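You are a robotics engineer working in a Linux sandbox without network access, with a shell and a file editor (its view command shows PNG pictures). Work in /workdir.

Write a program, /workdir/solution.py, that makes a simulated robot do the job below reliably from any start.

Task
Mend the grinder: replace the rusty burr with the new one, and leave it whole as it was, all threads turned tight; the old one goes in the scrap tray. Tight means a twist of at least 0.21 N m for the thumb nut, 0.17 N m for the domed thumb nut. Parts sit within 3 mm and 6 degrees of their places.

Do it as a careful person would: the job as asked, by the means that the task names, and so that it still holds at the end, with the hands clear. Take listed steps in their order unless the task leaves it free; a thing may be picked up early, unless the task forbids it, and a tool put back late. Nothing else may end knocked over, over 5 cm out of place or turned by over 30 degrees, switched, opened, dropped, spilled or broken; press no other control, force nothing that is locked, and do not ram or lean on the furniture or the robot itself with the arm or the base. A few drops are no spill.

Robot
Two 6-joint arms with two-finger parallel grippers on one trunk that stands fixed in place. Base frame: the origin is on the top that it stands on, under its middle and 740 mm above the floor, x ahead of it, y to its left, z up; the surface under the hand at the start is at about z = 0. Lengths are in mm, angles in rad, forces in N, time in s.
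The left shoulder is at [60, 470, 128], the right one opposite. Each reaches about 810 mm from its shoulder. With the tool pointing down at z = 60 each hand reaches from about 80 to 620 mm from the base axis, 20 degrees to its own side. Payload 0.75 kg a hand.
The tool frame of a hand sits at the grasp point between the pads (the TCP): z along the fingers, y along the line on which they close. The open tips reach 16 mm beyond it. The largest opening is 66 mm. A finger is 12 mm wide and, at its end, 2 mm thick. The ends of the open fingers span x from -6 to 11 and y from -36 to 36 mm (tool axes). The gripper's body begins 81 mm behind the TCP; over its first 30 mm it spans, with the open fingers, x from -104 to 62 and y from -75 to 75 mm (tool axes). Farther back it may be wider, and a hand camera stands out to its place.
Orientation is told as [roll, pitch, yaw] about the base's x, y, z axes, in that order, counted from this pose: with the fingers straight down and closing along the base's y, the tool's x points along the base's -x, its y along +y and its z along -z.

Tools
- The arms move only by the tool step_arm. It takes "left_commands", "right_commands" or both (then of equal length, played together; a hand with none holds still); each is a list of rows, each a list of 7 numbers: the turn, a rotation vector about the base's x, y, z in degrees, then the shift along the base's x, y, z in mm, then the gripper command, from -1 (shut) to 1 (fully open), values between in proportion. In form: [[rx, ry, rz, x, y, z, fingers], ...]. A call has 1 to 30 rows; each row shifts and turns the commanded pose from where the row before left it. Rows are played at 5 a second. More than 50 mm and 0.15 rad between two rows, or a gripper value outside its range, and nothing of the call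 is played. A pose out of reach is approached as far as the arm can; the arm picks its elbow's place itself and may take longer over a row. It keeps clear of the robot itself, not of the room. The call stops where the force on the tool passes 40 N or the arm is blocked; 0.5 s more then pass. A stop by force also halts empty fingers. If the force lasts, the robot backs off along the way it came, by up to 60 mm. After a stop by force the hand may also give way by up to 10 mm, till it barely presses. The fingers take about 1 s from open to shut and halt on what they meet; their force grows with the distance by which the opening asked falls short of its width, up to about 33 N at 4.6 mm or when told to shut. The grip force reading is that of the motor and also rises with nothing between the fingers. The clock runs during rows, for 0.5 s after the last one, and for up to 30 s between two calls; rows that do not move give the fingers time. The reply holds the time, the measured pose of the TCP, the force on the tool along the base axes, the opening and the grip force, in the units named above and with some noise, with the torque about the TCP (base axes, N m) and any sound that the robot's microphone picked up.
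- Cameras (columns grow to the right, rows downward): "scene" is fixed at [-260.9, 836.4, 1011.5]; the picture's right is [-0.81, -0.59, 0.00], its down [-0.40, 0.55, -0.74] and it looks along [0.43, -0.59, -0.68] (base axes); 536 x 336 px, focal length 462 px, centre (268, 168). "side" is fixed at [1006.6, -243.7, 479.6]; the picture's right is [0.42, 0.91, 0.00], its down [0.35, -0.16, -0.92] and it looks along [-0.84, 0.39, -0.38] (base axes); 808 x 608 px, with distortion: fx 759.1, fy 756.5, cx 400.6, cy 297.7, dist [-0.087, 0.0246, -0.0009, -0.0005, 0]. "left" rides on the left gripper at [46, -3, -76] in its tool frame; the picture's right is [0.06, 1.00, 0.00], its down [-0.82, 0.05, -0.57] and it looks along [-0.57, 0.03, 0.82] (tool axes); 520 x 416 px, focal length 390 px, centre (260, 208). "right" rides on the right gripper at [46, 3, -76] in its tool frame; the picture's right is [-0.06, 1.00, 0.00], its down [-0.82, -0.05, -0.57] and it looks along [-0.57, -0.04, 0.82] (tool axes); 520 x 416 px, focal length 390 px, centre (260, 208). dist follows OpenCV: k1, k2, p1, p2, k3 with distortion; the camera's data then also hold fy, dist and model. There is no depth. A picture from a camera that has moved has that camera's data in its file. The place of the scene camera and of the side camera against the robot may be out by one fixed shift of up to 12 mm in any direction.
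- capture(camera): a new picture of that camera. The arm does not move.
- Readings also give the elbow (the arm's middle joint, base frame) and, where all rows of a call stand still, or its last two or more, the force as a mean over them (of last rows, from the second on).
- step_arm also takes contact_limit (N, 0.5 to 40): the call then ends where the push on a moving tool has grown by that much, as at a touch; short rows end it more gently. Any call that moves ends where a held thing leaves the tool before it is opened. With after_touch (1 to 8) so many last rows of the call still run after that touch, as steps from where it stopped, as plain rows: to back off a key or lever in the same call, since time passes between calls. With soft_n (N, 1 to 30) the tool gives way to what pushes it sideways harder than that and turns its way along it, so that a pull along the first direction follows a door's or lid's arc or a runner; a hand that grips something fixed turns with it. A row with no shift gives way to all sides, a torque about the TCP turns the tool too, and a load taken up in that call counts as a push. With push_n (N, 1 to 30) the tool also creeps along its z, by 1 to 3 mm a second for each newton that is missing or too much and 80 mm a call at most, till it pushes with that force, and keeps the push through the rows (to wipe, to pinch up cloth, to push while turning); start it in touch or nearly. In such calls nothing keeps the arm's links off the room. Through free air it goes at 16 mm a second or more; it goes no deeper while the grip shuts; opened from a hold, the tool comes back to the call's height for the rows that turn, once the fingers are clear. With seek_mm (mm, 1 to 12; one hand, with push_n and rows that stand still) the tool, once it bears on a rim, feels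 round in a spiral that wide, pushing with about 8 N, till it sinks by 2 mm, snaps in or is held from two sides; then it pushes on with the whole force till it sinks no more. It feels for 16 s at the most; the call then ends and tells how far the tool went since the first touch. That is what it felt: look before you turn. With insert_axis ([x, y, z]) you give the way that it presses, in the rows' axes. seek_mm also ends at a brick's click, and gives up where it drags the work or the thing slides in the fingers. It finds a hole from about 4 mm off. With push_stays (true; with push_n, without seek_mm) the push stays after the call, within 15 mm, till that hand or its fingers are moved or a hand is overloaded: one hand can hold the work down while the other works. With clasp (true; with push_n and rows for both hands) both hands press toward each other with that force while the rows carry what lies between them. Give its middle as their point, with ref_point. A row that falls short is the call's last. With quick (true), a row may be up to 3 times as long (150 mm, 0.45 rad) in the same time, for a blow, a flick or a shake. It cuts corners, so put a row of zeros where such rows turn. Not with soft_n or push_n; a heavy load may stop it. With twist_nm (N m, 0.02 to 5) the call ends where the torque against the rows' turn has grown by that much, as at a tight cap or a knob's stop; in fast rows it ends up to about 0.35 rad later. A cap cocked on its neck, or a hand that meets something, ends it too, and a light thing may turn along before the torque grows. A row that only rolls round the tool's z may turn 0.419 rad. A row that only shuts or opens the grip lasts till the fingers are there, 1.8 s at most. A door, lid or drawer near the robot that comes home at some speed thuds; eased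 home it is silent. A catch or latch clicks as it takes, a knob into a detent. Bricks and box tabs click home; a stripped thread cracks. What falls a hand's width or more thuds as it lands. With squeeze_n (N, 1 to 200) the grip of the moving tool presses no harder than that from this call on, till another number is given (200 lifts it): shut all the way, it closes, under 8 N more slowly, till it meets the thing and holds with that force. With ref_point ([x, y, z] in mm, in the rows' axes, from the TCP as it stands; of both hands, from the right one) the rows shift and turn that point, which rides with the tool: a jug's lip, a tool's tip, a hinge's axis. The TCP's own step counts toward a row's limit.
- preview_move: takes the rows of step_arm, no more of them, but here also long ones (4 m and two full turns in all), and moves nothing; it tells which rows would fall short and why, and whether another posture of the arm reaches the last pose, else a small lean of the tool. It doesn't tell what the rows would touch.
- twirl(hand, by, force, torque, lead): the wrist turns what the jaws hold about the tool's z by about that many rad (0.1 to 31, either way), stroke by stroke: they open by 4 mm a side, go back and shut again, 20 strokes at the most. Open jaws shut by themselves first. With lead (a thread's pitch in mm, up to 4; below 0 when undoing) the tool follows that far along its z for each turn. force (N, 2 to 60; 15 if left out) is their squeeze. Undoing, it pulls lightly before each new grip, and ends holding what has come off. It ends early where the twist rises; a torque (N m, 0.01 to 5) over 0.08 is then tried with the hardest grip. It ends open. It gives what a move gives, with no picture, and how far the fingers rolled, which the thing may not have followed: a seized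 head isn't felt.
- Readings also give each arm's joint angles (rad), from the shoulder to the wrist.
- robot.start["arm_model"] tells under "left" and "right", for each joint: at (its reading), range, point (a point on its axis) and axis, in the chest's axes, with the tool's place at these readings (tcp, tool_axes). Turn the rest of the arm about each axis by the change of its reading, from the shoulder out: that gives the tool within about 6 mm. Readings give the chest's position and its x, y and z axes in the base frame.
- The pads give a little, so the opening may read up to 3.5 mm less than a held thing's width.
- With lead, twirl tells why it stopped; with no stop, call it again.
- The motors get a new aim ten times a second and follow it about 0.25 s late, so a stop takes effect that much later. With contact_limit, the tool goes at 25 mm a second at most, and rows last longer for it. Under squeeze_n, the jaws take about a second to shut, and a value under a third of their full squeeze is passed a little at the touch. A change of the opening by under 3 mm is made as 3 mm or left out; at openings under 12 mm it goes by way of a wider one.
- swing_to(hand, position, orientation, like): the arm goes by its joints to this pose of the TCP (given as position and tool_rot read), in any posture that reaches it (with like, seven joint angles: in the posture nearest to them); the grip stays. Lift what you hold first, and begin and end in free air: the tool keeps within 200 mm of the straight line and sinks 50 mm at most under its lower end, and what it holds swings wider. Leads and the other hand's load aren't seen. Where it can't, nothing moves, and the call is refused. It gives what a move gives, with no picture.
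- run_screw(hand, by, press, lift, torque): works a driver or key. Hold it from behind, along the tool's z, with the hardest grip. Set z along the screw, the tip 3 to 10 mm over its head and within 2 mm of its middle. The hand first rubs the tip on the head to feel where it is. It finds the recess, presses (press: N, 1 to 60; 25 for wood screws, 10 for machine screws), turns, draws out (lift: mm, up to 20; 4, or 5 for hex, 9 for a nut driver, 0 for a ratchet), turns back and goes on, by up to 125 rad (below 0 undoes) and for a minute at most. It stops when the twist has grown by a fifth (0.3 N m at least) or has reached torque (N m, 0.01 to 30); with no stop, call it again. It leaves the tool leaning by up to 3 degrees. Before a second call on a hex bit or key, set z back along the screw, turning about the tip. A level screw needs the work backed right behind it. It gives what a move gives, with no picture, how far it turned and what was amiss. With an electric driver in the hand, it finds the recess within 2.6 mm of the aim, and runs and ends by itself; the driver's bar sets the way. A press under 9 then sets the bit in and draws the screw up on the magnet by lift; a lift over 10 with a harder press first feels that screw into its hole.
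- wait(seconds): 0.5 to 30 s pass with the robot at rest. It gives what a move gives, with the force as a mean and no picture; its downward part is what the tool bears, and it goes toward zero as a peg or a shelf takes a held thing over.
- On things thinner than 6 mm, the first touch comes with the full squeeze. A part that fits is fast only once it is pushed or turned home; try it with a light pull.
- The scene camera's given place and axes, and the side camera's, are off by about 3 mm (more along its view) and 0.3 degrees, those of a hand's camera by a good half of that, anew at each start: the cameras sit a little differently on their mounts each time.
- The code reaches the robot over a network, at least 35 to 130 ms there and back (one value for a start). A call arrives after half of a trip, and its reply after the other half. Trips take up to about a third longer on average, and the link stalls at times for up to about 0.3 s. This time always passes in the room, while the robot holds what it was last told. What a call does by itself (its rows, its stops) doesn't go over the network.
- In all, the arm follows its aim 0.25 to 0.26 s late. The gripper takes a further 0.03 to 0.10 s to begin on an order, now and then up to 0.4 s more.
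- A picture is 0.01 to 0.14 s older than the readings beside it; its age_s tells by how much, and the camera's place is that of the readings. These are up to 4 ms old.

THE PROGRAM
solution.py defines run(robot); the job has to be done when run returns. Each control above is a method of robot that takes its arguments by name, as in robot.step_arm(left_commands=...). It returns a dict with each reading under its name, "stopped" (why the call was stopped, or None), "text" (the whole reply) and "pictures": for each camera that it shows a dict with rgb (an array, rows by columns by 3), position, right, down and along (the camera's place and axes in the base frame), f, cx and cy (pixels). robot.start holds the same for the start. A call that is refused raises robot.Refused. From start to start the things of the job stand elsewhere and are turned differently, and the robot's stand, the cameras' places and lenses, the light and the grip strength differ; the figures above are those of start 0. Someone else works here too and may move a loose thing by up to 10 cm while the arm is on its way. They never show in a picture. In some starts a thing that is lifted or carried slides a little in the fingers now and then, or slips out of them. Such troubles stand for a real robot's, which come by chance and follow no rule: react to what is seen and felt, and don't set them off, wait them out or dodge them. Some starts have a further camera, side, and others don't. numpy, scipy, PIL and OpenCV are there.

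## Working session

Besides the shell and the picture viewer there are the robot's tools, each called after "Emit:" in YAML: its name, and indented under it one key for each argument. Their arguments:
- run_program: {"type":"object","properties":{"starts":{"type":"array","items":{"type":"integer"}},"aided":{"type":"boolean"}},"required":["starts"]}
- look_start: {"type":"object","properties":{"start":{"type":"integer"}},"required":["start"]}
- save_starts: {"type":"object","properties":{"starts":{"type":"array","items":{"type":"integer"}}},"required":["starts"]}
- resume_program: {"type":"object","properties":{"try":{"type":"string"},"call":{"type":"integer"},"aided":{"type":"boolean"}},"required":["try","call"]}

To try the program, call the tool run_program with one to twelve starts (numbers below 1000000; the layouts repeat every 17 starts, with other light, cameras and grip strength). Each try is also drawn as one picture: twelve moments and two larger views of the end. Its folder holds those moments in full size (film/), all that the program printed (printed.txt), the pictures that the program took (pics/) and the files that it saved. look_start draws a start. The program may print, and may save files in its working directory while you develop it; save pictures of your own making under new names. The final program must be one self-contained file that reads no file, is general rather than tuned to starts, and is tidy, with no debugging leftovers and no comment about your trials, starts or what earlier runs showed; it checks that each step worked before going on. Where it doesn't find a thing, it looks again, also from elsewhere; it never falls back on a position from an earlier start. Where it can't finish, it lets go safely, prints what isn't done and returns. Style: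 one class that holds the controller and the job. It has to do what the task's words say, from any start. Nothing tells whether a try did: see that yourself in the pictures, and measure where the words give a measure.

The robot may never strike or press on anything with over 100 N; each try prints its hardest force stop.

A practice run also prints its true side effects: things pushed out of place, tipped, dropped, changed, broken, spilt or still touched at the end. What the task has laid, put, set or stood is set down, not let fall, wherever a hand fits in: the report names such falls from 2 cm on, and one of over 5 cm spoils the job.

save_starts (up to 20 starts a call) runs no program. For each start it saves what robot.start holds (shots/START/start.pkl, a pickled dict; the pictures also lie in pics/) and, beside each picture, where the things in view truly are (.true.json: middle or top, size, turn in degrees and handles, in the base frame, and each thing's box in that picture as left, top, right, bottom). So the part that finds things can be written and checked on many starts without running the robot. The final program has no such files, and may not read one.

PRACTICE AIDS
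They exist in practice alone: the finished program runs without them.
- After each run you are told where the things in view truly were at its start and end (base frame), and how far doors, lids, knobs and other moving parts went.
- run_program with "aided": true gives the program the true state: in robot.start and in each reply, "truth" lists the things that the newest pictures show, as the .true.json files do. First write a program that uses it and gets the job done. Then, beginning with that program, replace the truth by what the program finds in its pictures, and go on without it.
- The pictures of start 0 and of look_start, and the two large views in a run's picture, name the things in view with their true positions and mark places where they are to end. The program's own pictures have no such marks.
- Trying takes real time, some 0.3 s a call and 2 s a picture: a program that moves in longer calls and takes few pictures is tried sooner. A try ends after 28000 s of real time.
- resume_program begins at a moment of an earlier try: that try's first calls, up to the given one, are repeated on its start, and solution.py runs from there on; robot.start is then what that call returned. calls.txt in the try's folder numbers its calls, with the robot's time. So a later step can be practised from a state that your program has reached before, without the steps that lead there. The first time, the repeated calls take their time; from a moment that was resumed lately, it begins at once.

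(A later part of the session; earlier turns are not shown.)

```bash
cd /workdir && ls && wc -l p*.py core.py && cat build.sh && cat p1_geom.py && cat p5_arm.py
```

```text
__pycache__
build.sh
core.py
dev
e.sh
l.sh
m.sh
mont.py
old
p1_geom.py
p2_shapes.py
p3_models.py
p4_pics.py
p5_arm.py
p6_see.py
p7_find.py
p8_plan.py
p9_job.py
pics
runs
shots
solution.py
start0
v
   107 p1_geom.py
   145 p2_shapes.py
    81 p3_models.py
    85 p4_pics.py
   233 p5_arm.py
   230 p6_see.py
   158 p7_find.py
   139 p8_plan.py
   432 p9_job.py
  1610 core.py
  3220 total
#!/bin/bash
cd /workdir; cat p[0-9]_*.py > core.py
"""Mend the grinder: take it apart, swap the rusty burr for the new one, and put it together.

The arms' readings are only roughly true, so the hand cameras do the measuring: the edges of a
3-D model of every thing are fitted to each picture, and one Kalman filter keeps the poses of
the things, the error of each arm and the mount of each camera. Lengths are in mm, angles in rad.
"""
from functools import partial
from itertools import product
from types import SimpleNamespace as Record

import cv2
import numpy as np
from scipy.spatial import cKDTree
from scipy.spatial.transform import Rotation

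# ---------------------------------------------------------------------------- poses

UP = np.array([0.0, 0.0, 1.0])
TOOL_DOWN = np.diag([-1.0, 1.0, -1.0])


def turn(vector):
    return Rotation.from_rotvec(vector).as_matrix()


def turn_of(matrix):
    return Rotation.from_matrix(matrix).as_rotvec()


def frame(axes=np.eye(3), place=(0, 0, 0)):
    pose = np.eye(4)
    pose[:3, :3], pose[:3, 3] = axes, place
    return pose


def upright(x, y, z, yaw=0.0):
    return frame(turn(yaw * UP), (x, y, z))


def inverse(pose):
    return frame(pose[:3, :3].T, -pose[:3, :3].T @ pose[:3, 3])


def carry(pose, points):
    return np.asarray(points, float) @ pose[:3, :3].T + pose[:3, 3]


def raised(poses, by):
    poses = np.array(poses)
    poses[..., 2, 3] += by
    return poses


def pitched(angle):
    return frame(turn((0, angle, 0)))


def swung(pose, vector, about):
    """The pose turned by a rotation vector about a point."""
    return frame(turn(vector), about - turn(vector) @ about) @ pose


def nudged(pose, step):
    """The pose moved by a six-vector: a shift, and a turn about its own origin."""
    return frame(turn(step[3:]) @ pose[:3, :3], pose[:3, 3] + step[:3])


def gap(pose, goal):
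    """The six-vector that nudges a pose into the goal."""
    return np.r_[goal[:3, 3] - pose[:3, 3], turn_of(goal[:3, :3] @ pose[:3, :3].T)]


def unit(vectors):
    vectors = np.asarray(vectors, float)
    return vectors / np.maximum(np.linalg.norm(vectors, axis=-1, keepdims=True), 1e-9)


def wrap(angle, period=2 * np.pi):
    return (angle + period / 2) % period - period / 2


def bearing(vector):
    return np.arctan2(vector[1], vector[0])


def heading(angle):
    return np.array([np.cos(angle), np.sin(angle), 0.0])


def yaw_of(pose):
    return np.arctan2(-pose[..., 0, 1], pose[..., 1, 1])


def tilt_of(pose):
    return np.arccos(np.clip(pose[2, 2], -1, 1))


def apart(a, b):
    """Level distance between places."""
    return np.linalg.norm(np.asarray(a)[..., :2] - np.asarray(b)[..., :2], axis=-1)


def spread(xy=0.0, z=0.0, tilt=0.0, yaw=0.0):
    """Covariance of a pose from its standard deviations in mm and degrees."""
    return np.diag(np.r_[xy, xy, z, np.radians([tilt, tilt, yaw])] ** 2)


# ---------------------------------------------------------------------------- the robot

HANDS = ("left", "right")
JOINTS = [0, 1, 3, 4, 5, 6]
SAG = np.array([0, 10, 12, 0, -3, 0]) * 1e-3
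DROOP = np.array([(2, 0, 8), (0, -0.018, 0)])
FULL_OPENING = 66.0
FULL_SQUEEZE = 200
ARM_LENGTH = 606.0
HAND_LENGTH = 200.0
LONGEST_STRETCH = 595.0
WIDEST_TWIST = 2.75
ATTEMPTS = 5
RUNNING_TWIST = 0.17
TWIST_MARGIN = 0.08
# Offsets (x, y, yaw) to try in turn where a part catches on a ledge.
FEELERS = [np.zeros(3)] + [np.append(size * heading(angle)[:2], 0.012 * np.sin(1.3 * angle))
                           for size, angle in zip(np.linspace(0.6, 1.6, 14), 2.4 * np.arange(14))]


class Setback(Exception):
    """A step went wrong in a way that is worth another try."""


class GrinderRepair:
    """Controller of both arms, the model of the scene, and the job itself."""

    def __init__(self, robot):
        self.robot = robot
        self.reply = robot.start
        self.arms = {hand: self.describe_arm(hand) for hand in HANDS}
        self.things = {}
        self.covariance = np.zeros((0, 0))
        self.keep_off = []
        self.handled = set()
        self.tightened = set()
        for hand in HANDS:
            picture = robot.start["pictures"][hand]
            axes = Rotation.from_matrix(np.array([picture[k] for k in ("right", "down", "along")]).T).as_matrix()
            mount = inverse(self.reading(hand)) @ frame(axes, picture["position"])
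            self.add(hand, make_shape())
            self.add(hand + " camera", make_shape())
            self.add(hand + " fingers", make_shape(finger_edges(FULL_OPENING)))
            self.enter(hand, None, frame(), spread(4, 3, 2.5, 1.5))
            self.enter(hand + " camera", hand, mount, spread(2, 2, 0.2, 0.2))
            self.things[hand + " fingers"].on = hand
        for name in ("board", "peg", "tray", "body", *PARTS):
            self.add(name, PARTS[name].shape if name in PARTS else SHAPES[name])
        for name in ("rusty burr", *ABOVE_THE_BURR):
            self.enter(name, "body", PARTS[name].seat, spread(0.2, 0.1, 0, 0.2))
        self.forget("body")

    # ------------------------------------------------------------------------ kinematics

    def describe_arm(self, hand):
        model, chest = self.reply["arm_model"][hand], np.array(self.reply["chest position"])
        points = np.array(model["point"])[JOINTS] + chest
        axes = Rotation.from_matrix(np.array(model["tool_axes"]).T).as_matrix()
        aim = frame(turn(yaw_of(self.reading(hand)) * UP) @ TOOL_DOWN, self.reading(hand)[:3, 3] + 6 * UP)
        return Record(angles=np.array(model["at"])[JOINTS], points=points, axes=unit(np.array(model["axis"])[JOINTS]),
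                      shoulder=points[1], tool=frame(axes, model["tcp"] + chest), aim=aim, slack=np.zeros(6),
                      opening=FULL_OPENING, wide=FULL_OPENING, last_look=self.reading(hand), drag=[5.0], idle=False)

    def reading(self, hand):
        """The pose of the tool as the motors tell it."""
        axes = Rotation.from_euler("xyz", self.reply[hand + "_tool_rot"]).as_matrix() @ TOOL_DOWN
        return frame(axes, self.reply[hand + "_position"])

    def width(self, hand):
        return self.reply[hand + "_grip_width"]

    def upward_force(self, hand):
        return self.reply[hand + "_force"][2]

    def forward(self, hand, angles):
        """Tool pose and Jacobian at these joint angles."""
        arm, pose, axes, points = self.arms[hand], frame(), [], []
        for point, axis, change in zip(arm.points, arm.axes, angles - arm.angles):
            axes.append(pose[:3, :3] @ axis)
            points.append(carry(pose, point))
            pose = pose @ swung(frame(), axis * change, point)
        pose = pose @ arm.tool
        return pose, np.vstack([np.cross(axes, pose[:3, 3] - points).T, np.transpose(axes)])

    def joint_angles(self, hand, pose):
        """The joint angles for a pose near the present one."""
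        angles = np.array(self.reply[hand + "_joint angles"])[JOINTS]
        weights = np.repeat([1, HAND_LENGTH], 3)
        for _ in range(6):
            now, jacobian = self.forward(hand, angles)
            jacobian = jacobian * weights[:, None]
            angles = angles + np.linalg.solve(jacobian.T @ jacobian + 25 * np.eye(6), jacobian.T @ (gap(now, pose) * weights))
        return angles

    def jacobian(self, hand):
        return self.forward(hand, np.array(self.reply[hand + "_joint angles"])[JOINTS])[1]

    def azimuth(self, hand, place):
        return bearing(np.asarray(place)[:2] - self.arms[hand].shoulder[:2])

    def nearer_hand(self, place):
        return min(HANDS, key=lambda hand: apart(place, self.arms[hand].shoulder))

    def posture(self, hand, poses):
        """The arm's stretch, and the bend and twist of its wrist, at these true tool poses."""
        error = gap(frame(), self.things[hand].pose)
        error = error[:3] + np.cross(error[3:], HAND_LENGTH * UP)
        pointing = poses[..., :3, 2]
        wrist = poses[..., :3, 3] - HAND_LENGTH * pointing - self.arms[hand].shoulder
        out, up = apart(wrist, (0, 0)) - error[0], wrist[..., 2] - error[2]
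        stretch, azimuth = np.hypot(out, up), np.arctan2(wrist[..., 1], wrist[..., 0])
        forearm = np.arctan2(out, up) + np.arccos(np.minimum(stretch / ARM_LENGTH, 1))
        outward = pointing[..., 0] * np.cos(azimuth) + pointing[..., 1] * np.sin(azimuth)
        bend = np.arccos(np.clip(np.sin(forearm) * outward + np.cos(forearm) * pointing[..., 2], -1, 1))
        return Record(out=out, stretch=stretch, bend=bend, azimuth=azimuth, twist=wrap(yaw_of(poses) - azimuth))

    def strain(self, hand, poses):
        """How awkward these true tool poses are for the arm; infinite where it can't take them."""
        arm = self.posture(hand, poses)
        lean = np.degrees(np.arccos(np.clip(-poses[..., 2, 2], -1, 1)))
        cost = (np.maximum(arm.stretch - 540, 0) / 30) ** 2 + (arm.twist / 1.5) ** 2 + lean / 6 + 60 * np.abs(poses[..., 2, 1])
        able = ((arm.out > 110) & (arm.stretch > 215) & (arm.stretch <= LONGEST_STRETCH) & (arm.bend < 2.1) & (arm.bend > 0.35)
                & (np.abs(arm.twist) <= WIDEST_TWIST) & (lean < 56))
        return np.where(able, cost, np.inf)

    def within_reach(self, hand, pose, about=None):
        """The pose, leant outward about a point (the pads, if none is given) as far as the arm's length asks."""
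        about = carry(pose, (0, 0, PAD)) if about is None else about
        step = np.radians(0.5) * heading(self.azimuth(hand, about) - np.pi / 2)
        for _ in range(80):
            arm = self.posture(hand, pose)
            if arm.stretch <= LONGEST_STRETCH and arm.bend < 2.1:
                break
            pose = swung(pose, step, about)
        return pose

    def arm_error(self, hand, place):
        """The arm's error as a six-vector; it turns with the arm about the shoulder."""
        axes = turn(self.azimuth(hand, place) * UP)
        return (gap(frame(), self.things[hand].pose).reshape(2, 3) @ axes.T).ravel()

    def as_read(self, hand, pose):
        """What the motors tell when the tool truly has this pose."""
        return nudged(pose, -self.arm_error(hand, pose[:3, 3]))

    def aim_for(self, hand, reading):
        """The aim at which the sagging arm comes to rest near this reading."""
        return nudged(reading, (DROOP @ turn(self.azimuth(hand, reading[:3, 3]) * UP).T).ravel())

    def dead_band(self, hand):
        """How far each joint's aim may lead before the joint follows; the shoulder's grows with its load."""
        reach = apart(self.reading(hand)[:3, 3], self.arms[hand].shoulder)
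        return np.array([3, 5 + 0.031 * reach, 8, 3, 4.5, 4]) * 1e-3

    # ------------------------------------------------------------------------ moving

    def play(self, hand, poses=(), opening=None, rest=0, **options):
        """Lead the arm's aim through the poses, one a row; returns whether a rise in twist ended that."""
        arm = self.arms[hand]
        arm.opening, arm.idle = arm.opening if opening is None else opening, False
        grip = float(np.clip(2 * arm.opening / FULL_OPENING - 1, -1, 1))
        poses = [arm.aim, *poses]
        poses += poses[-1:] * rest
        for first in range(0, len(poses) - 1, 30):
            batch = poses[first:first + 31]
            steps = [gap(a, b) for a, b in zip(batch, batch[1:])]
            rows = [[*np.degrees(s[3:]).tolist(), *s[:3].tolist(), grip] for s in steps]
            before = self.reading(hand)
            self.reply = self.robot.step_arm(**{hand + "_commands": rows}, **options)
            stop = self.reply["stopped"] or next((key for key in self.reply if "out of reach" in key), None)
            if stop:
                arm.aim, arm.slack = self.reading(hand), SAG.copy()
                if "twist_nm" in options and "torque" in stop:
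                    return True
                raise Setback(stop)
            angles = [self.joint_angles(hand, pose) for pose in (batch[-1], batch[0], self.reading(hand), before)]
            band = self.dead_band(hand)
            arm.aim, arm.slack = batch[-1], np.clip(arm.slack + np.dot((1, -1, -1, 1), angles), -band, band)
        return False

    def path(self, hand, start, goal, pace):
        """Poses along a straight line, turning the way that the wrist's range allows."""
        ends = self.posture(hand, np.array([start, goal]))
        swing = np.diff(ends.twist + ends.azimuth)[0]
        lean = turn_of(turn(-swing * UP) @ goal[:3, :3] @ start[:3, :3].T)
        shift = goal[:3, 3] - start[:3, 3]
        count = int(max(np.linalg.norm(shift) / pace, (abs(swing) + np.linalg.norm(lean)) / 0.13)) + 1
        return [frame(turn(s * swing * UP) @ turn(s * lean) @ start[:3, :3], start[:3, 3] + s * shift)
                for s in np.arange(1, count + 1) / count]

    def move(self, hand, *goals, pace=32, opening=None):
        """Pass through these true tool poses, to within some millimetres."""
        poses = [self.arms[hand].aim]
        for goal in goals:
            poses += self.path(hand, poses[-1], self.aim_for(hand, self.as_read(hand, goal)), pace)
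        self.play(hand, poses[1:], opening)
        miss = gap(self.where(hand), goals[-1])
        if np.linalg.norm(miss[:3]) > 20 or np.linalg.norm(miss[3:]) > 0.08:
            self.arms[hand].aim = self.aim_for(hand, self.reading(hand))
            self.settle(hand, goals[-1], 4, 6, pace=15)

    def glide(self, hand, goal, pace=5):
        """Go straight to a true pose close by, first taking up the dead band of each joint that has to move."""
        arm = self.arms[hand]
        need = self.joint_angles(hand, self.as_read(hand, goal)) - self.joint_angles(hand, self.reading(hand))
        take_up = np.clip(need / 0.002, -1, 1) ** 2 * (np.sign(need) * self.dead_band(hand) - arm.slack)
        start = nudged(arm.aim, self.jacobian(hand) @ (0.85 * take_up))
        aim = nudged(start, gap(self.where(hand), goal))
        self.play(hand, self.path(hand, start, aim, pace), rest=1)

    def settle(self, hand, goal, level=0.5, height=1.5, pace=8):
        """Bring the tool to a true pose close by, to within so much sideways and in height."""
        for _ in range(6):
            miss = gap(self.where(hand), goal)
            if np.hypot(*miss[:2]) < level and abs(miss[2]) < height and np.linalg.norm(miss[3:]) < 0.01 + 0.01 * level:
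                return
            self.glide(hand, goal, pace)
            if self.upward_force(hand) > 22:
                raise Setback("the hand has met something")

    def ease(self, hand, up=0.0):
        """Keep the arm where it is, with no joint straining against its friction."""
        arm = self.arms[hand]
        self.play(hand, [raised(nudged(arm.aim, -self.jacobian(hand) @ arm.slack), up)])

    def shut(self, hand, squeeze):
        self.play(hand, opening=0, rest=1, squeeze_n=squeeze)

    def roll(self, hand, by, opening=None, step=0.4, **options):
        """Open or shut the fingers, then roll about the tool's axis; a positive angle undoes a nut."""
        aim, count = self.arms[hand].aim, int(abs(by) / step) + 1
        return self.play(hand, [aim @ upright(0, 0, 0, -by * i / count) for i in range(count + 1)], opening, **options)
```

```bash
cd /workdir && cat p2_shapes.py p3_models.py p4_pics.py
```

```text
# ---------------------------------------------------------------------------- shapes

# How the inner side of an edge differs from its outer side, as (lightness, warmth of colour).
ANY, LIGHT, DARK, WARM, COLD = range(5)
CONTRAST = np.array([(0, 0), (1, 0), (-1, 0), (0, 1), (0, -1)], float)


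def line(start, end, outward, contrast=ANY):
    return "line", contrast, np.array(start, float), np.array(end, float), np.array(outward, float)


def skylines(lines):
    """Level lines that show only where the face below them is turned away."""
    return [("skyline", *edge[1:]) for edge in lines]


def circle(radius, z, contrast=ANY, x=0, y=0):
    """A level circle; a negative radius is the rim of a hole."""
    return "circle", contrast, np.array([x, y, z], float), radius


def outline(profile, contrast=ANY, x=0, y=0):
    """The outline and sharp rims of a round body, from its (radius, z) profile, bottom first."""
    return "outline", contrast, np.array([x, y, 0.0]), np.array(profile, float)


def rectangle(half_x, half_y, z, contrast=ANY, side=1):
    corners = [(-half_x, -half_y, z), (half_x, -half_y, z), (half_x, half_y, z), (-half_x, half_y, z)]
    return [line(corners[i], corners[(i + 1) % 4], side * heading((i - 1) * np.pi / 2), contrast) for i in range(4)]


def block(half_x, half_y, low, high, x=0, y=0):
    return "block", np.array([x, y, (low + high) / 2]), np.array([half_x, half_y, (high - low) / 2])


def drum(radius, low, high, x=0, y=0):
    return "drum", np.array([x, y, (low + high) / 2]), np.array([radius, radius, (high - low) / 2])


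def trace(edge, eye, step):
    """Points along an edge as seen from the eye, with its direction and outward side at each."""
    kind, _, at, *rest = edge
    if kind == "skyline" and (eye - at) @ rest[1] > 0.05 * eye[2]:
        return np.zeros((3, 0, 3))
    if kind in ("line", "skyline"):
        count = int(np.linalg.norm(rest[0] - at) / step) + 1
        points = at + np.outer((np.arange(count) + 0.5) / count, rest[0] - at)
        return points, np.tile(unit(rest[0] - at), (count, 1)), np.tile(rest[1], (count, 1))
    if kind == "circle":
        angles = np.linspace(0, 2 * np.pi, max(10, int(2 * np.pi * abs(rest[0]) / step)), endpoint=False)
        radial = np.stack([np.cos(angles), np.sin(angles), 0 * angles], 1)
        return at + abs(rest[0]) * radial, radial[:, [1, 0, 2]] * (-1, 1, 0), np.sign(rest[0]) * radial
    profile, eye, pieces = rest[0], eye - at, []
    normals = unit(np.diff(profile, axis=0)[:, ::-1] * (1, -1))
    facing = (normals * ((0, eye[2]) - profile[:-1])).sum(1)
    for i, (out, up) in enumerate(normals):
        if abs(facing[i]) < abs(out) * np.hypot(*eye[:2]):
            for angle in bearing(eye) + np.arccos(-facing[i] / out / np.hypot(*eye[:2])) * np.array([-1, 1]):
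                axes = np.array([heading(angle), UP])
                pieces.append(trace(line(*(at + profile[i:i + 2] @ axes), (out, up) @ axes), eye, step))
        if i:
            points, along, radial = trace(circle(*profile[i], ANY, *at[:2]), eye, step)
            below, above = (normals[k, 0] * (radial @ eye) + facing[k] > 0 for k in (i - 1, i))
            keep = (below ^ above) | (below & (normals[i - 1] @ normals[i] < 0.5))
            middle = normals[i - 1] + normals[i]
            pieces.append((points[keep], along[keep], middle[0] * radial[keep] + middle[1] * UP))
    return [np.concatenate(column) for column in zip(np.zeros((3, 0, 3)), *pieces)]


def hidden(solids, points, eye):
    """Which points have one of the solids between them and the eye."""
    reach = np.linalg.norm(eye - points, axis=1)
    rays = unit(eye - points)
    rays[np.abs(rays) < 1e-9] = 1e-9
    blocked = np.zeros(len(points), bool)
    for kind, centre, half in solids:
        off = points - centre
        a, b = (-half - off) / rays, (half - off) / rays
        enter, leave = np.minimum(a, b).max(1), np.maximum(a, b).min(1)
        if kind == "drum":
            level, middle = (rays[:, :2] ** 2).sum(1), -(off * rays)[:, :2].sum(1)
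            chord = np.sqrt(np.maximum(middle ** 2 - level * ((off[:, :2] ** 2).sum(1) - half[0] ** 2), 0))
            enter, leave = np.maximum((middle - chord) / level, enter), np.minimum((middle + chord) / level, leave)
        blocked |= np.minimum(leave, reach) > np.maximum(enter, 0) + 0.3
    return blocked


def distance_to(solids, points):
    """Roughly how far each point lies outside the solids; below zero it is inside."""
    distance = np.full(len(points), np.inf)
    for kind, centre, half in solids:
        off = np.abs(points - centre)
        if kind == "drum":
            off[:, :2] = np.hypot(off[:, :1], off[:, 1:2])
        distance = np.minimum(distance, (off - half).max(1))
    return distance


def surface(solids, step=6.0):
    """Points spread over the solids' surfaces."""
    clouds = [np.zeros((0, 3))]
    for kind, centre, half in solids:
        grid = np.stack(np.meshgrid(*[np.linspace(-1, 1, int(2 * h / step) + 2) for h in half]), -1).reshape(-1, 3)
        grid = grid[np.abs(grid).max(1) > 0.999]
        if kind == "drum":
            grid[:, :2] = unit(grid[:, :2]) * np.abs(grid[:, :2]).max(1, keepdims=True)
        clouds.append(centre + grid * half)
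    return np.concatenate(clouds)


def make_shape(edges=(), solids=(), period=0.0, rests=(frame(),), **grip):
    """Edges to see a thing by, solids that it fills, the turn that leaves it the same, and how it can lie."""
    cloud = surface(solids)
    middle = (cloud.min(0) + cloud.max(0)) / 2 if solids else np.zeros(3)
    return Record(edges=edges, solids=solids, cloud=cloud, middle=middle, period=period, rests=rests,
                  size=np.linalg.norm(cloud - middle, axis=1).max(initial=0), **grip)


def finger_edges(opening):
    """The straight outlines of both fingers, in the tool's frame."""
    edges = []
    for side in (-1, 1):
        def spot(x, out, z):
            return x, side * (opening / 2 + out), z
        edges += [line(spot(-1.9, 0.2, 17.1), spot(-17.1, 4.45, -25), (-1, 0, 0)),
                  line(spot(7.0, 0.2, 17.1), spot(-1.9, 0.2, 17.1), (0, -side, 0)),
                  line(spot(8.2, 1.6, 17.1), spot(13.5, 13.9, -10), (1, 0, 0))]
    return edges


def distance_to_hand(points, least, most):
    """How far points, in the tool's frame, lie outside the hand at openings from least to most.

    The fingers are taken as stouter than they are, the more so the farther from their tips.
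    """
    x, y, up = points[:, 0], np.abs(points[:, 1]), FINGER_TIP - points[:, 2]
    fingers = np.max([y - most / 2 - 2 - 0.46 * up, least / 2 - y, x - 8.2 - 0.25 * up, -1.9 - 0.4 * up - x, -up, up - 100], 0)
    return np.minimum(fingers, distance_to(PALM, points))


FINGER_TIP = 17.0
PAD = 12.5
PALM = [block(88, 92, -200, -76, x=-21), block(24, 30, -110, -61, x=44)]
PALM_POINTS = surface(PALM, 60)

# ---------------------------------------------------------------------------- the things of the job

BOARD_TOP = 12.0
BOARD_HALF = np.array([400.0, 155.0])
TRAY_FLOOR = 4.0
LID_TOP = 90.0
STUDS = (-64.0, 64.0)
THREAD_PITCH = 1.0
THREAD_TURNS = 6.0
MAST = surface([drum(50, 0, 70, x=60), drum(25, 70, 600, x=60)], 15)


def tipped(*degrees):
    return tuple(pitched(angle) for angle in np.radians(degrees))


# A part also has: its width between the pads, the opening to approach it with, and the height
# above its foot at which the pads take it.
SHAPES = {
    "board": make_shape(rectangle(390, 145.3, 0, WARM, side=-1), period=np.pi),
    "peg": make_shape([outline([(0, 0), (5.7, 0), (5.7, 7), (4.9, 8), (0, 8)], WARM)], [drum(5.2, 0, 7)]),
    "tray": make_shape(
        rectangle(55, 45, 20, WARM),
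        [block(3, 44, 0, 18, x=x) for x in (-51, 51)] + [block(54, 3, 0, 18, y=y) for y in (-41, 41)], np.pi),
    "body": make_shape(
        skylines(rectangle(83.6, 55.6, -1)) + rectangle(78, 50, -75, WARM) + rectangle(3.9, 3.9, 75)
        + [outline([(0, 0), (32, 0), (32, 3), (28, 3)], COLD), outline([(6, 0), (6, 62)]),
           outline([(3, 76), (3, 82), (1.9, 83.2), (0, 83.2)])]
        + [outline([(0, 0), (7.8, 0), (7.8, 20), (3, 20)], DARK, x) for x in STUDS]
        + [outline([(3, 20), (3, 30), (2, 31), (0, 31)], LIGHT, x) for x in STUDS],
        [block(82, 54, -8, -1.5), block(77, 49, -78, -1.5), block(89, 59, -78, -76),
         drum(5.8, 0, 63.5), block(3.5, 3.5, 63, 74.5), drum(2.7, 75, 82)]
        + [drum(radius, 0, top, x) for x in STUDS for radius, top in ((7.4, 19.5), (2.7, 29.7))], 2 * np.pi),
    "burr": make_shape(
        [outline([(0, 0), (16.7, 0), (16.7, 8), (10.3, 26), (0, 26)]), circle(-6.6, 26, LIGHT), circle(-6.6, 0, LIGHT)],
        [drum(16, 0.3, 8), drum(12.5, 8, 17), drum(9.7, 17, 25.6)], rests=tipped(0, 30, 110, 180),
        width=32.5, opening=42, pad=6.3),
    "ring": make_shape(
        [outline([(0, 0), (26.8, 0), (26.8, 19.4), (0, 19.4)]), circle(-13.5, 20), circle(-20, 0)],
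        [drum(26.3, 0.3, 19)], rests=tipped(0, 90, 180), width=52.8, opening=66, pad=12),
    "hopper": make_shape(
        [circle(29.05, 40), circle(-26.7, 40, LIGHT), circle(10.6, 40, LIGHT), circle(-6.6, 40, LIGHT), circle(-18, 0)]
        + rectangle(76.7, 13.2, 4, WARM) + rectangle(76.7, 13.2, 0, WARM)[::2] + [circle(-3.6, 4, ANY, x) for x in STUDS],
        [drum(28, 0.3, 39.5), block(76, 12.7, 0.3, 3.6)], np.pi,
        rests=(frame(), frame(turn((np.pi / 2, 0, 0))), pitched(np.pi)), width=56.5, opening=66, pad=32),
    "nut": make_shape(
        [outline([(0, 0), (14.1, 0), (14.1, 17), (0, 17)]), circle(-3, 17, LIGHT), circle(-3, 0, LIGHT)],
        [drum(13.5, 0.3, 16.6)], rests=tipped(0, 90), width=26.3, opening=37, pad=11.5, grip_lever=0.0105),
    "crank": make_shape(
        [edge for z in (0, 12) for edge in rectangle(10.6, 10.6, z) + rectangle(4.6, 4.6, z, side=-1)]
        + [line((side * 6.4, -11, 5.8), (side * 6.4, -75, 5.8), (side, 0, 0)) for side in (-1, 1)]
        + [outline([(5, 14), (9.9, 17), (10.9, 24), (10.6, 31), (7.1, 35), (0, 36)], WARM, y=-70.2)],
        [block(10.3, 10.3, 0.3, 11.6), block(6, 33, 0.5, 5.3, y=-43), drum(9.5, 17, 32, y=-70), drum(5, 5, 35.5, y=-70)],
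        2 * np.pi, rests=(frame(), *tipped(90, -90), frame(turn((2.8, 0, 0)))), width=20.7, opening=36, pad=6.5),
    "cap": make_shape(
        [outline([(0, 0), (12.5, 0), (12.7, 9), (12.3, 13.5), (10, 17.8), (5.6, 20.7), (0, 21.5)]), circle(-3, 0, LIGHT)],
        [drum(12, 0.3, 13), drum(9.3, 13, 17.5), drum(4, 17.5, 20.5)], rests=tipped(0, 90, 180),
        width=24, opening=34, pad=7, grip_lever=0.014),
}


def make_part(shape, seat, pin_top, ledges=(), tight=None):
    """A part of the grinder. Its seat, the top of the pin that it goes over, and the heights at
    which it can catch on its way down are counted from the middle of the lid; a nut is tight at
    the given twist."""
    return Record(shape=SHAPES[shape], seat=frame(place=seat), pin_top=pin_top, ledges=ledges, tight=tight)


PARTS = {
    "rusty burr": make_part("burr", (0, 0, 0), 83),
    "new burr": make_part("burr", (0, 0, 0), 83, (75, 64)),
    "ring": make_part("ring", (0, 0, 0), 83, (3,)),
    "hopper": make_part("hopper", (0, 0, 20), 83, (43, 32)),
    "first nut": make_part("nut", (STUDS[0], 0, 24), 31, tight=0.21),
    "second nut": make_part("nut", (STUDS[1], 0, 24), 31, tight=0.21),
    "crank": make_part("crank", (0, 0, 64), 83, (75,)),
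    "domed nut": make_part("cap", (0, 0, 76), 83, tight=0.17),
}
ABOVE_THE_BURR = ("ring", "hopper", "first nut", "second nut", "crank", "domed nut")


# ---------------------------------------------------------------------------- pictures

WIDEST_SLIDE = 64
LIKELY = 0.2


def develop(picture):
    """A picture as lightness and warmth of colour, whose steps a colour cast leaves alone."""
    rgb = picture["rgb"].astype(np.float32)
    layers = np.dstack([0.25 * np.sqrt(rgb.mean(2) + 4), np.log((rgb[..., 0] + 14) / (rgb[..., 2] + 14))])
    return Record(rgb=rgb, layers=cv2.GaussianBlur(layers, (0, 0), 0.8), f=picture["f"],
                  centre=np.array([picture["cx"], picture["cy"]]) - 0.5, size=np.array(rgb.shape[1::-1]),
                  maps={}, hits={}, unexplained=np.ones(rgb.shape[:2], np.float32))


def project(view, camera, points):
    local = carry(inverse(camera), points)
    return view.f * local[..., :2] / np.maximum(local[..., 2:], 1e-3) + view.centre


def sample(image, pixels):
    pixels = pixels.astype(np.float32)
    return cv2.remap(image, pixels[..., 0], pixels[..., 1], cv2.INTER_LINEAR, borderMode=cv2.BORDER_REPLICATE)


def step_strength(steps, contrast):
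    """Size of steps in (lightness, warmth), and whether they have the expected sense."""
    size = np.hypot(steps[..., 0], steps[..., 1])
    return size, ((steps * contrast).sum(-1) >= 0.25 * size * np.abs(contrast).sum(-1))


def crossings(view, seen, reach):
    """Offset and strength of the picture's edges along the normal through each model point."""
    offsets = np.arange(-reach - 2, reach + 3)
    pixels = seen.pixels[:, None] + offsets[:, None] * seen.normals[:, None]
    sideways = 1.5 * seen.normals[:, None, ::-1] * (-1, 1)
    profile = sum(sample(view.layers, pixels + k * sideways) for k in (-1, 0, 1)) / 3
    size, right_sense = step_strength(profile[:, :-2] - profile[:, 2:], CONTRAST[seen.contrast][:, None])
    before, here, after = size[:, :-2], size[:, 1:-1], size[:, 2:]
    peak = (here >= before) & (here > after) & right_sense[:, 1:-1]
    fraction = np.clip(0.5 * (before - after) / np.minimum(before - 2 * here + after, -1e-6), -0.5, 0.5)
    return offsets[2:-2] + fraction, np.where(peak, np.clip((here - 0.03) / 0.15, 0, 1), 0)


def edge_map(view, direction, contrast):
    """How well each pixel's surroundings show an edge facing one of 16 directions."""
    if (direction, contrast) not in view.maps:
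        if "slopes" not in view.maps:
            view.maps["slopes"] = [cv2.Sobel(view.layers, cv2.CV_32F, *order) / 4 for order in ((1, 0), (0, 1))]
        across, down = view.maps["slopes"]
        c, s = heading(direction * np.pi / 8)[:2].astype(np.float32)
        size, right_sense = step_strength(-c * across - s * down, CONTRAST[contrast].astype(np.float32))
        purity = size ** 2 / ((across ** 2 + down ** 2).sum(2) + 1e-6)
        score = np.clip((size - 0.04) / 0.15, 0, 1) * purity ** 4 * right_sense * view.unexplained
        score = cv2.GaussianBlur(cv2.dilate(score, np.ones((3, 3), np.uint8)), (0, 0), 1.0)
        view.maps[direction, contrast] = np.pad(score - cv2.blur(score, (25, 25)) / 2, WIDEST_SLIDE)
    return view.maps[direction, contrast]


def slide(view, seen, reach):
    """The shift in pixels at which the model points lie best on edges, and their summed score."""
    total = np.zeros((reach + 1, reach + 1), np.float32)
    directions = np.round(bearing(seen.normals.T) * 8 / np.pi).astype(int) % 16
    for (u, v), direction, contrast in zip(np.round(seen.pixels).astype(int) + WIDEST_SLIDE - reach, directions, seen.contrast):
        total += edge_map(view, direction, contrast)[v:v + 2 * reach + 1:2, u:u + 2 * reach + 1:2]
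    row, column = np.unravel_index(total.argmax(), total.shape)
    return 2.0 * np.array([column, row]) - reach, total[row, column]


def support(view, name):
    """The share of a thing's edges that the picture bears out."""
    hits = view.hits.get(name, np.zeros(0))
    return hits.sum() / (len(hits) + 4)


def missing(view, name):
    """Whether a thing should be plain to see in the picture, and isn't."""
    return len(view.hits.get(name, ())) >= 30 and support(view, name) < 0.4


def slip(size):
    """Covariance of a thing that may have slid between the pads by about so much, in the tool's axes."""
    return np.diag((size * np.r_[0.8, 0.2, 0.8, np.radians([0.3, 1.5, 0.3])]) ** 2)
```

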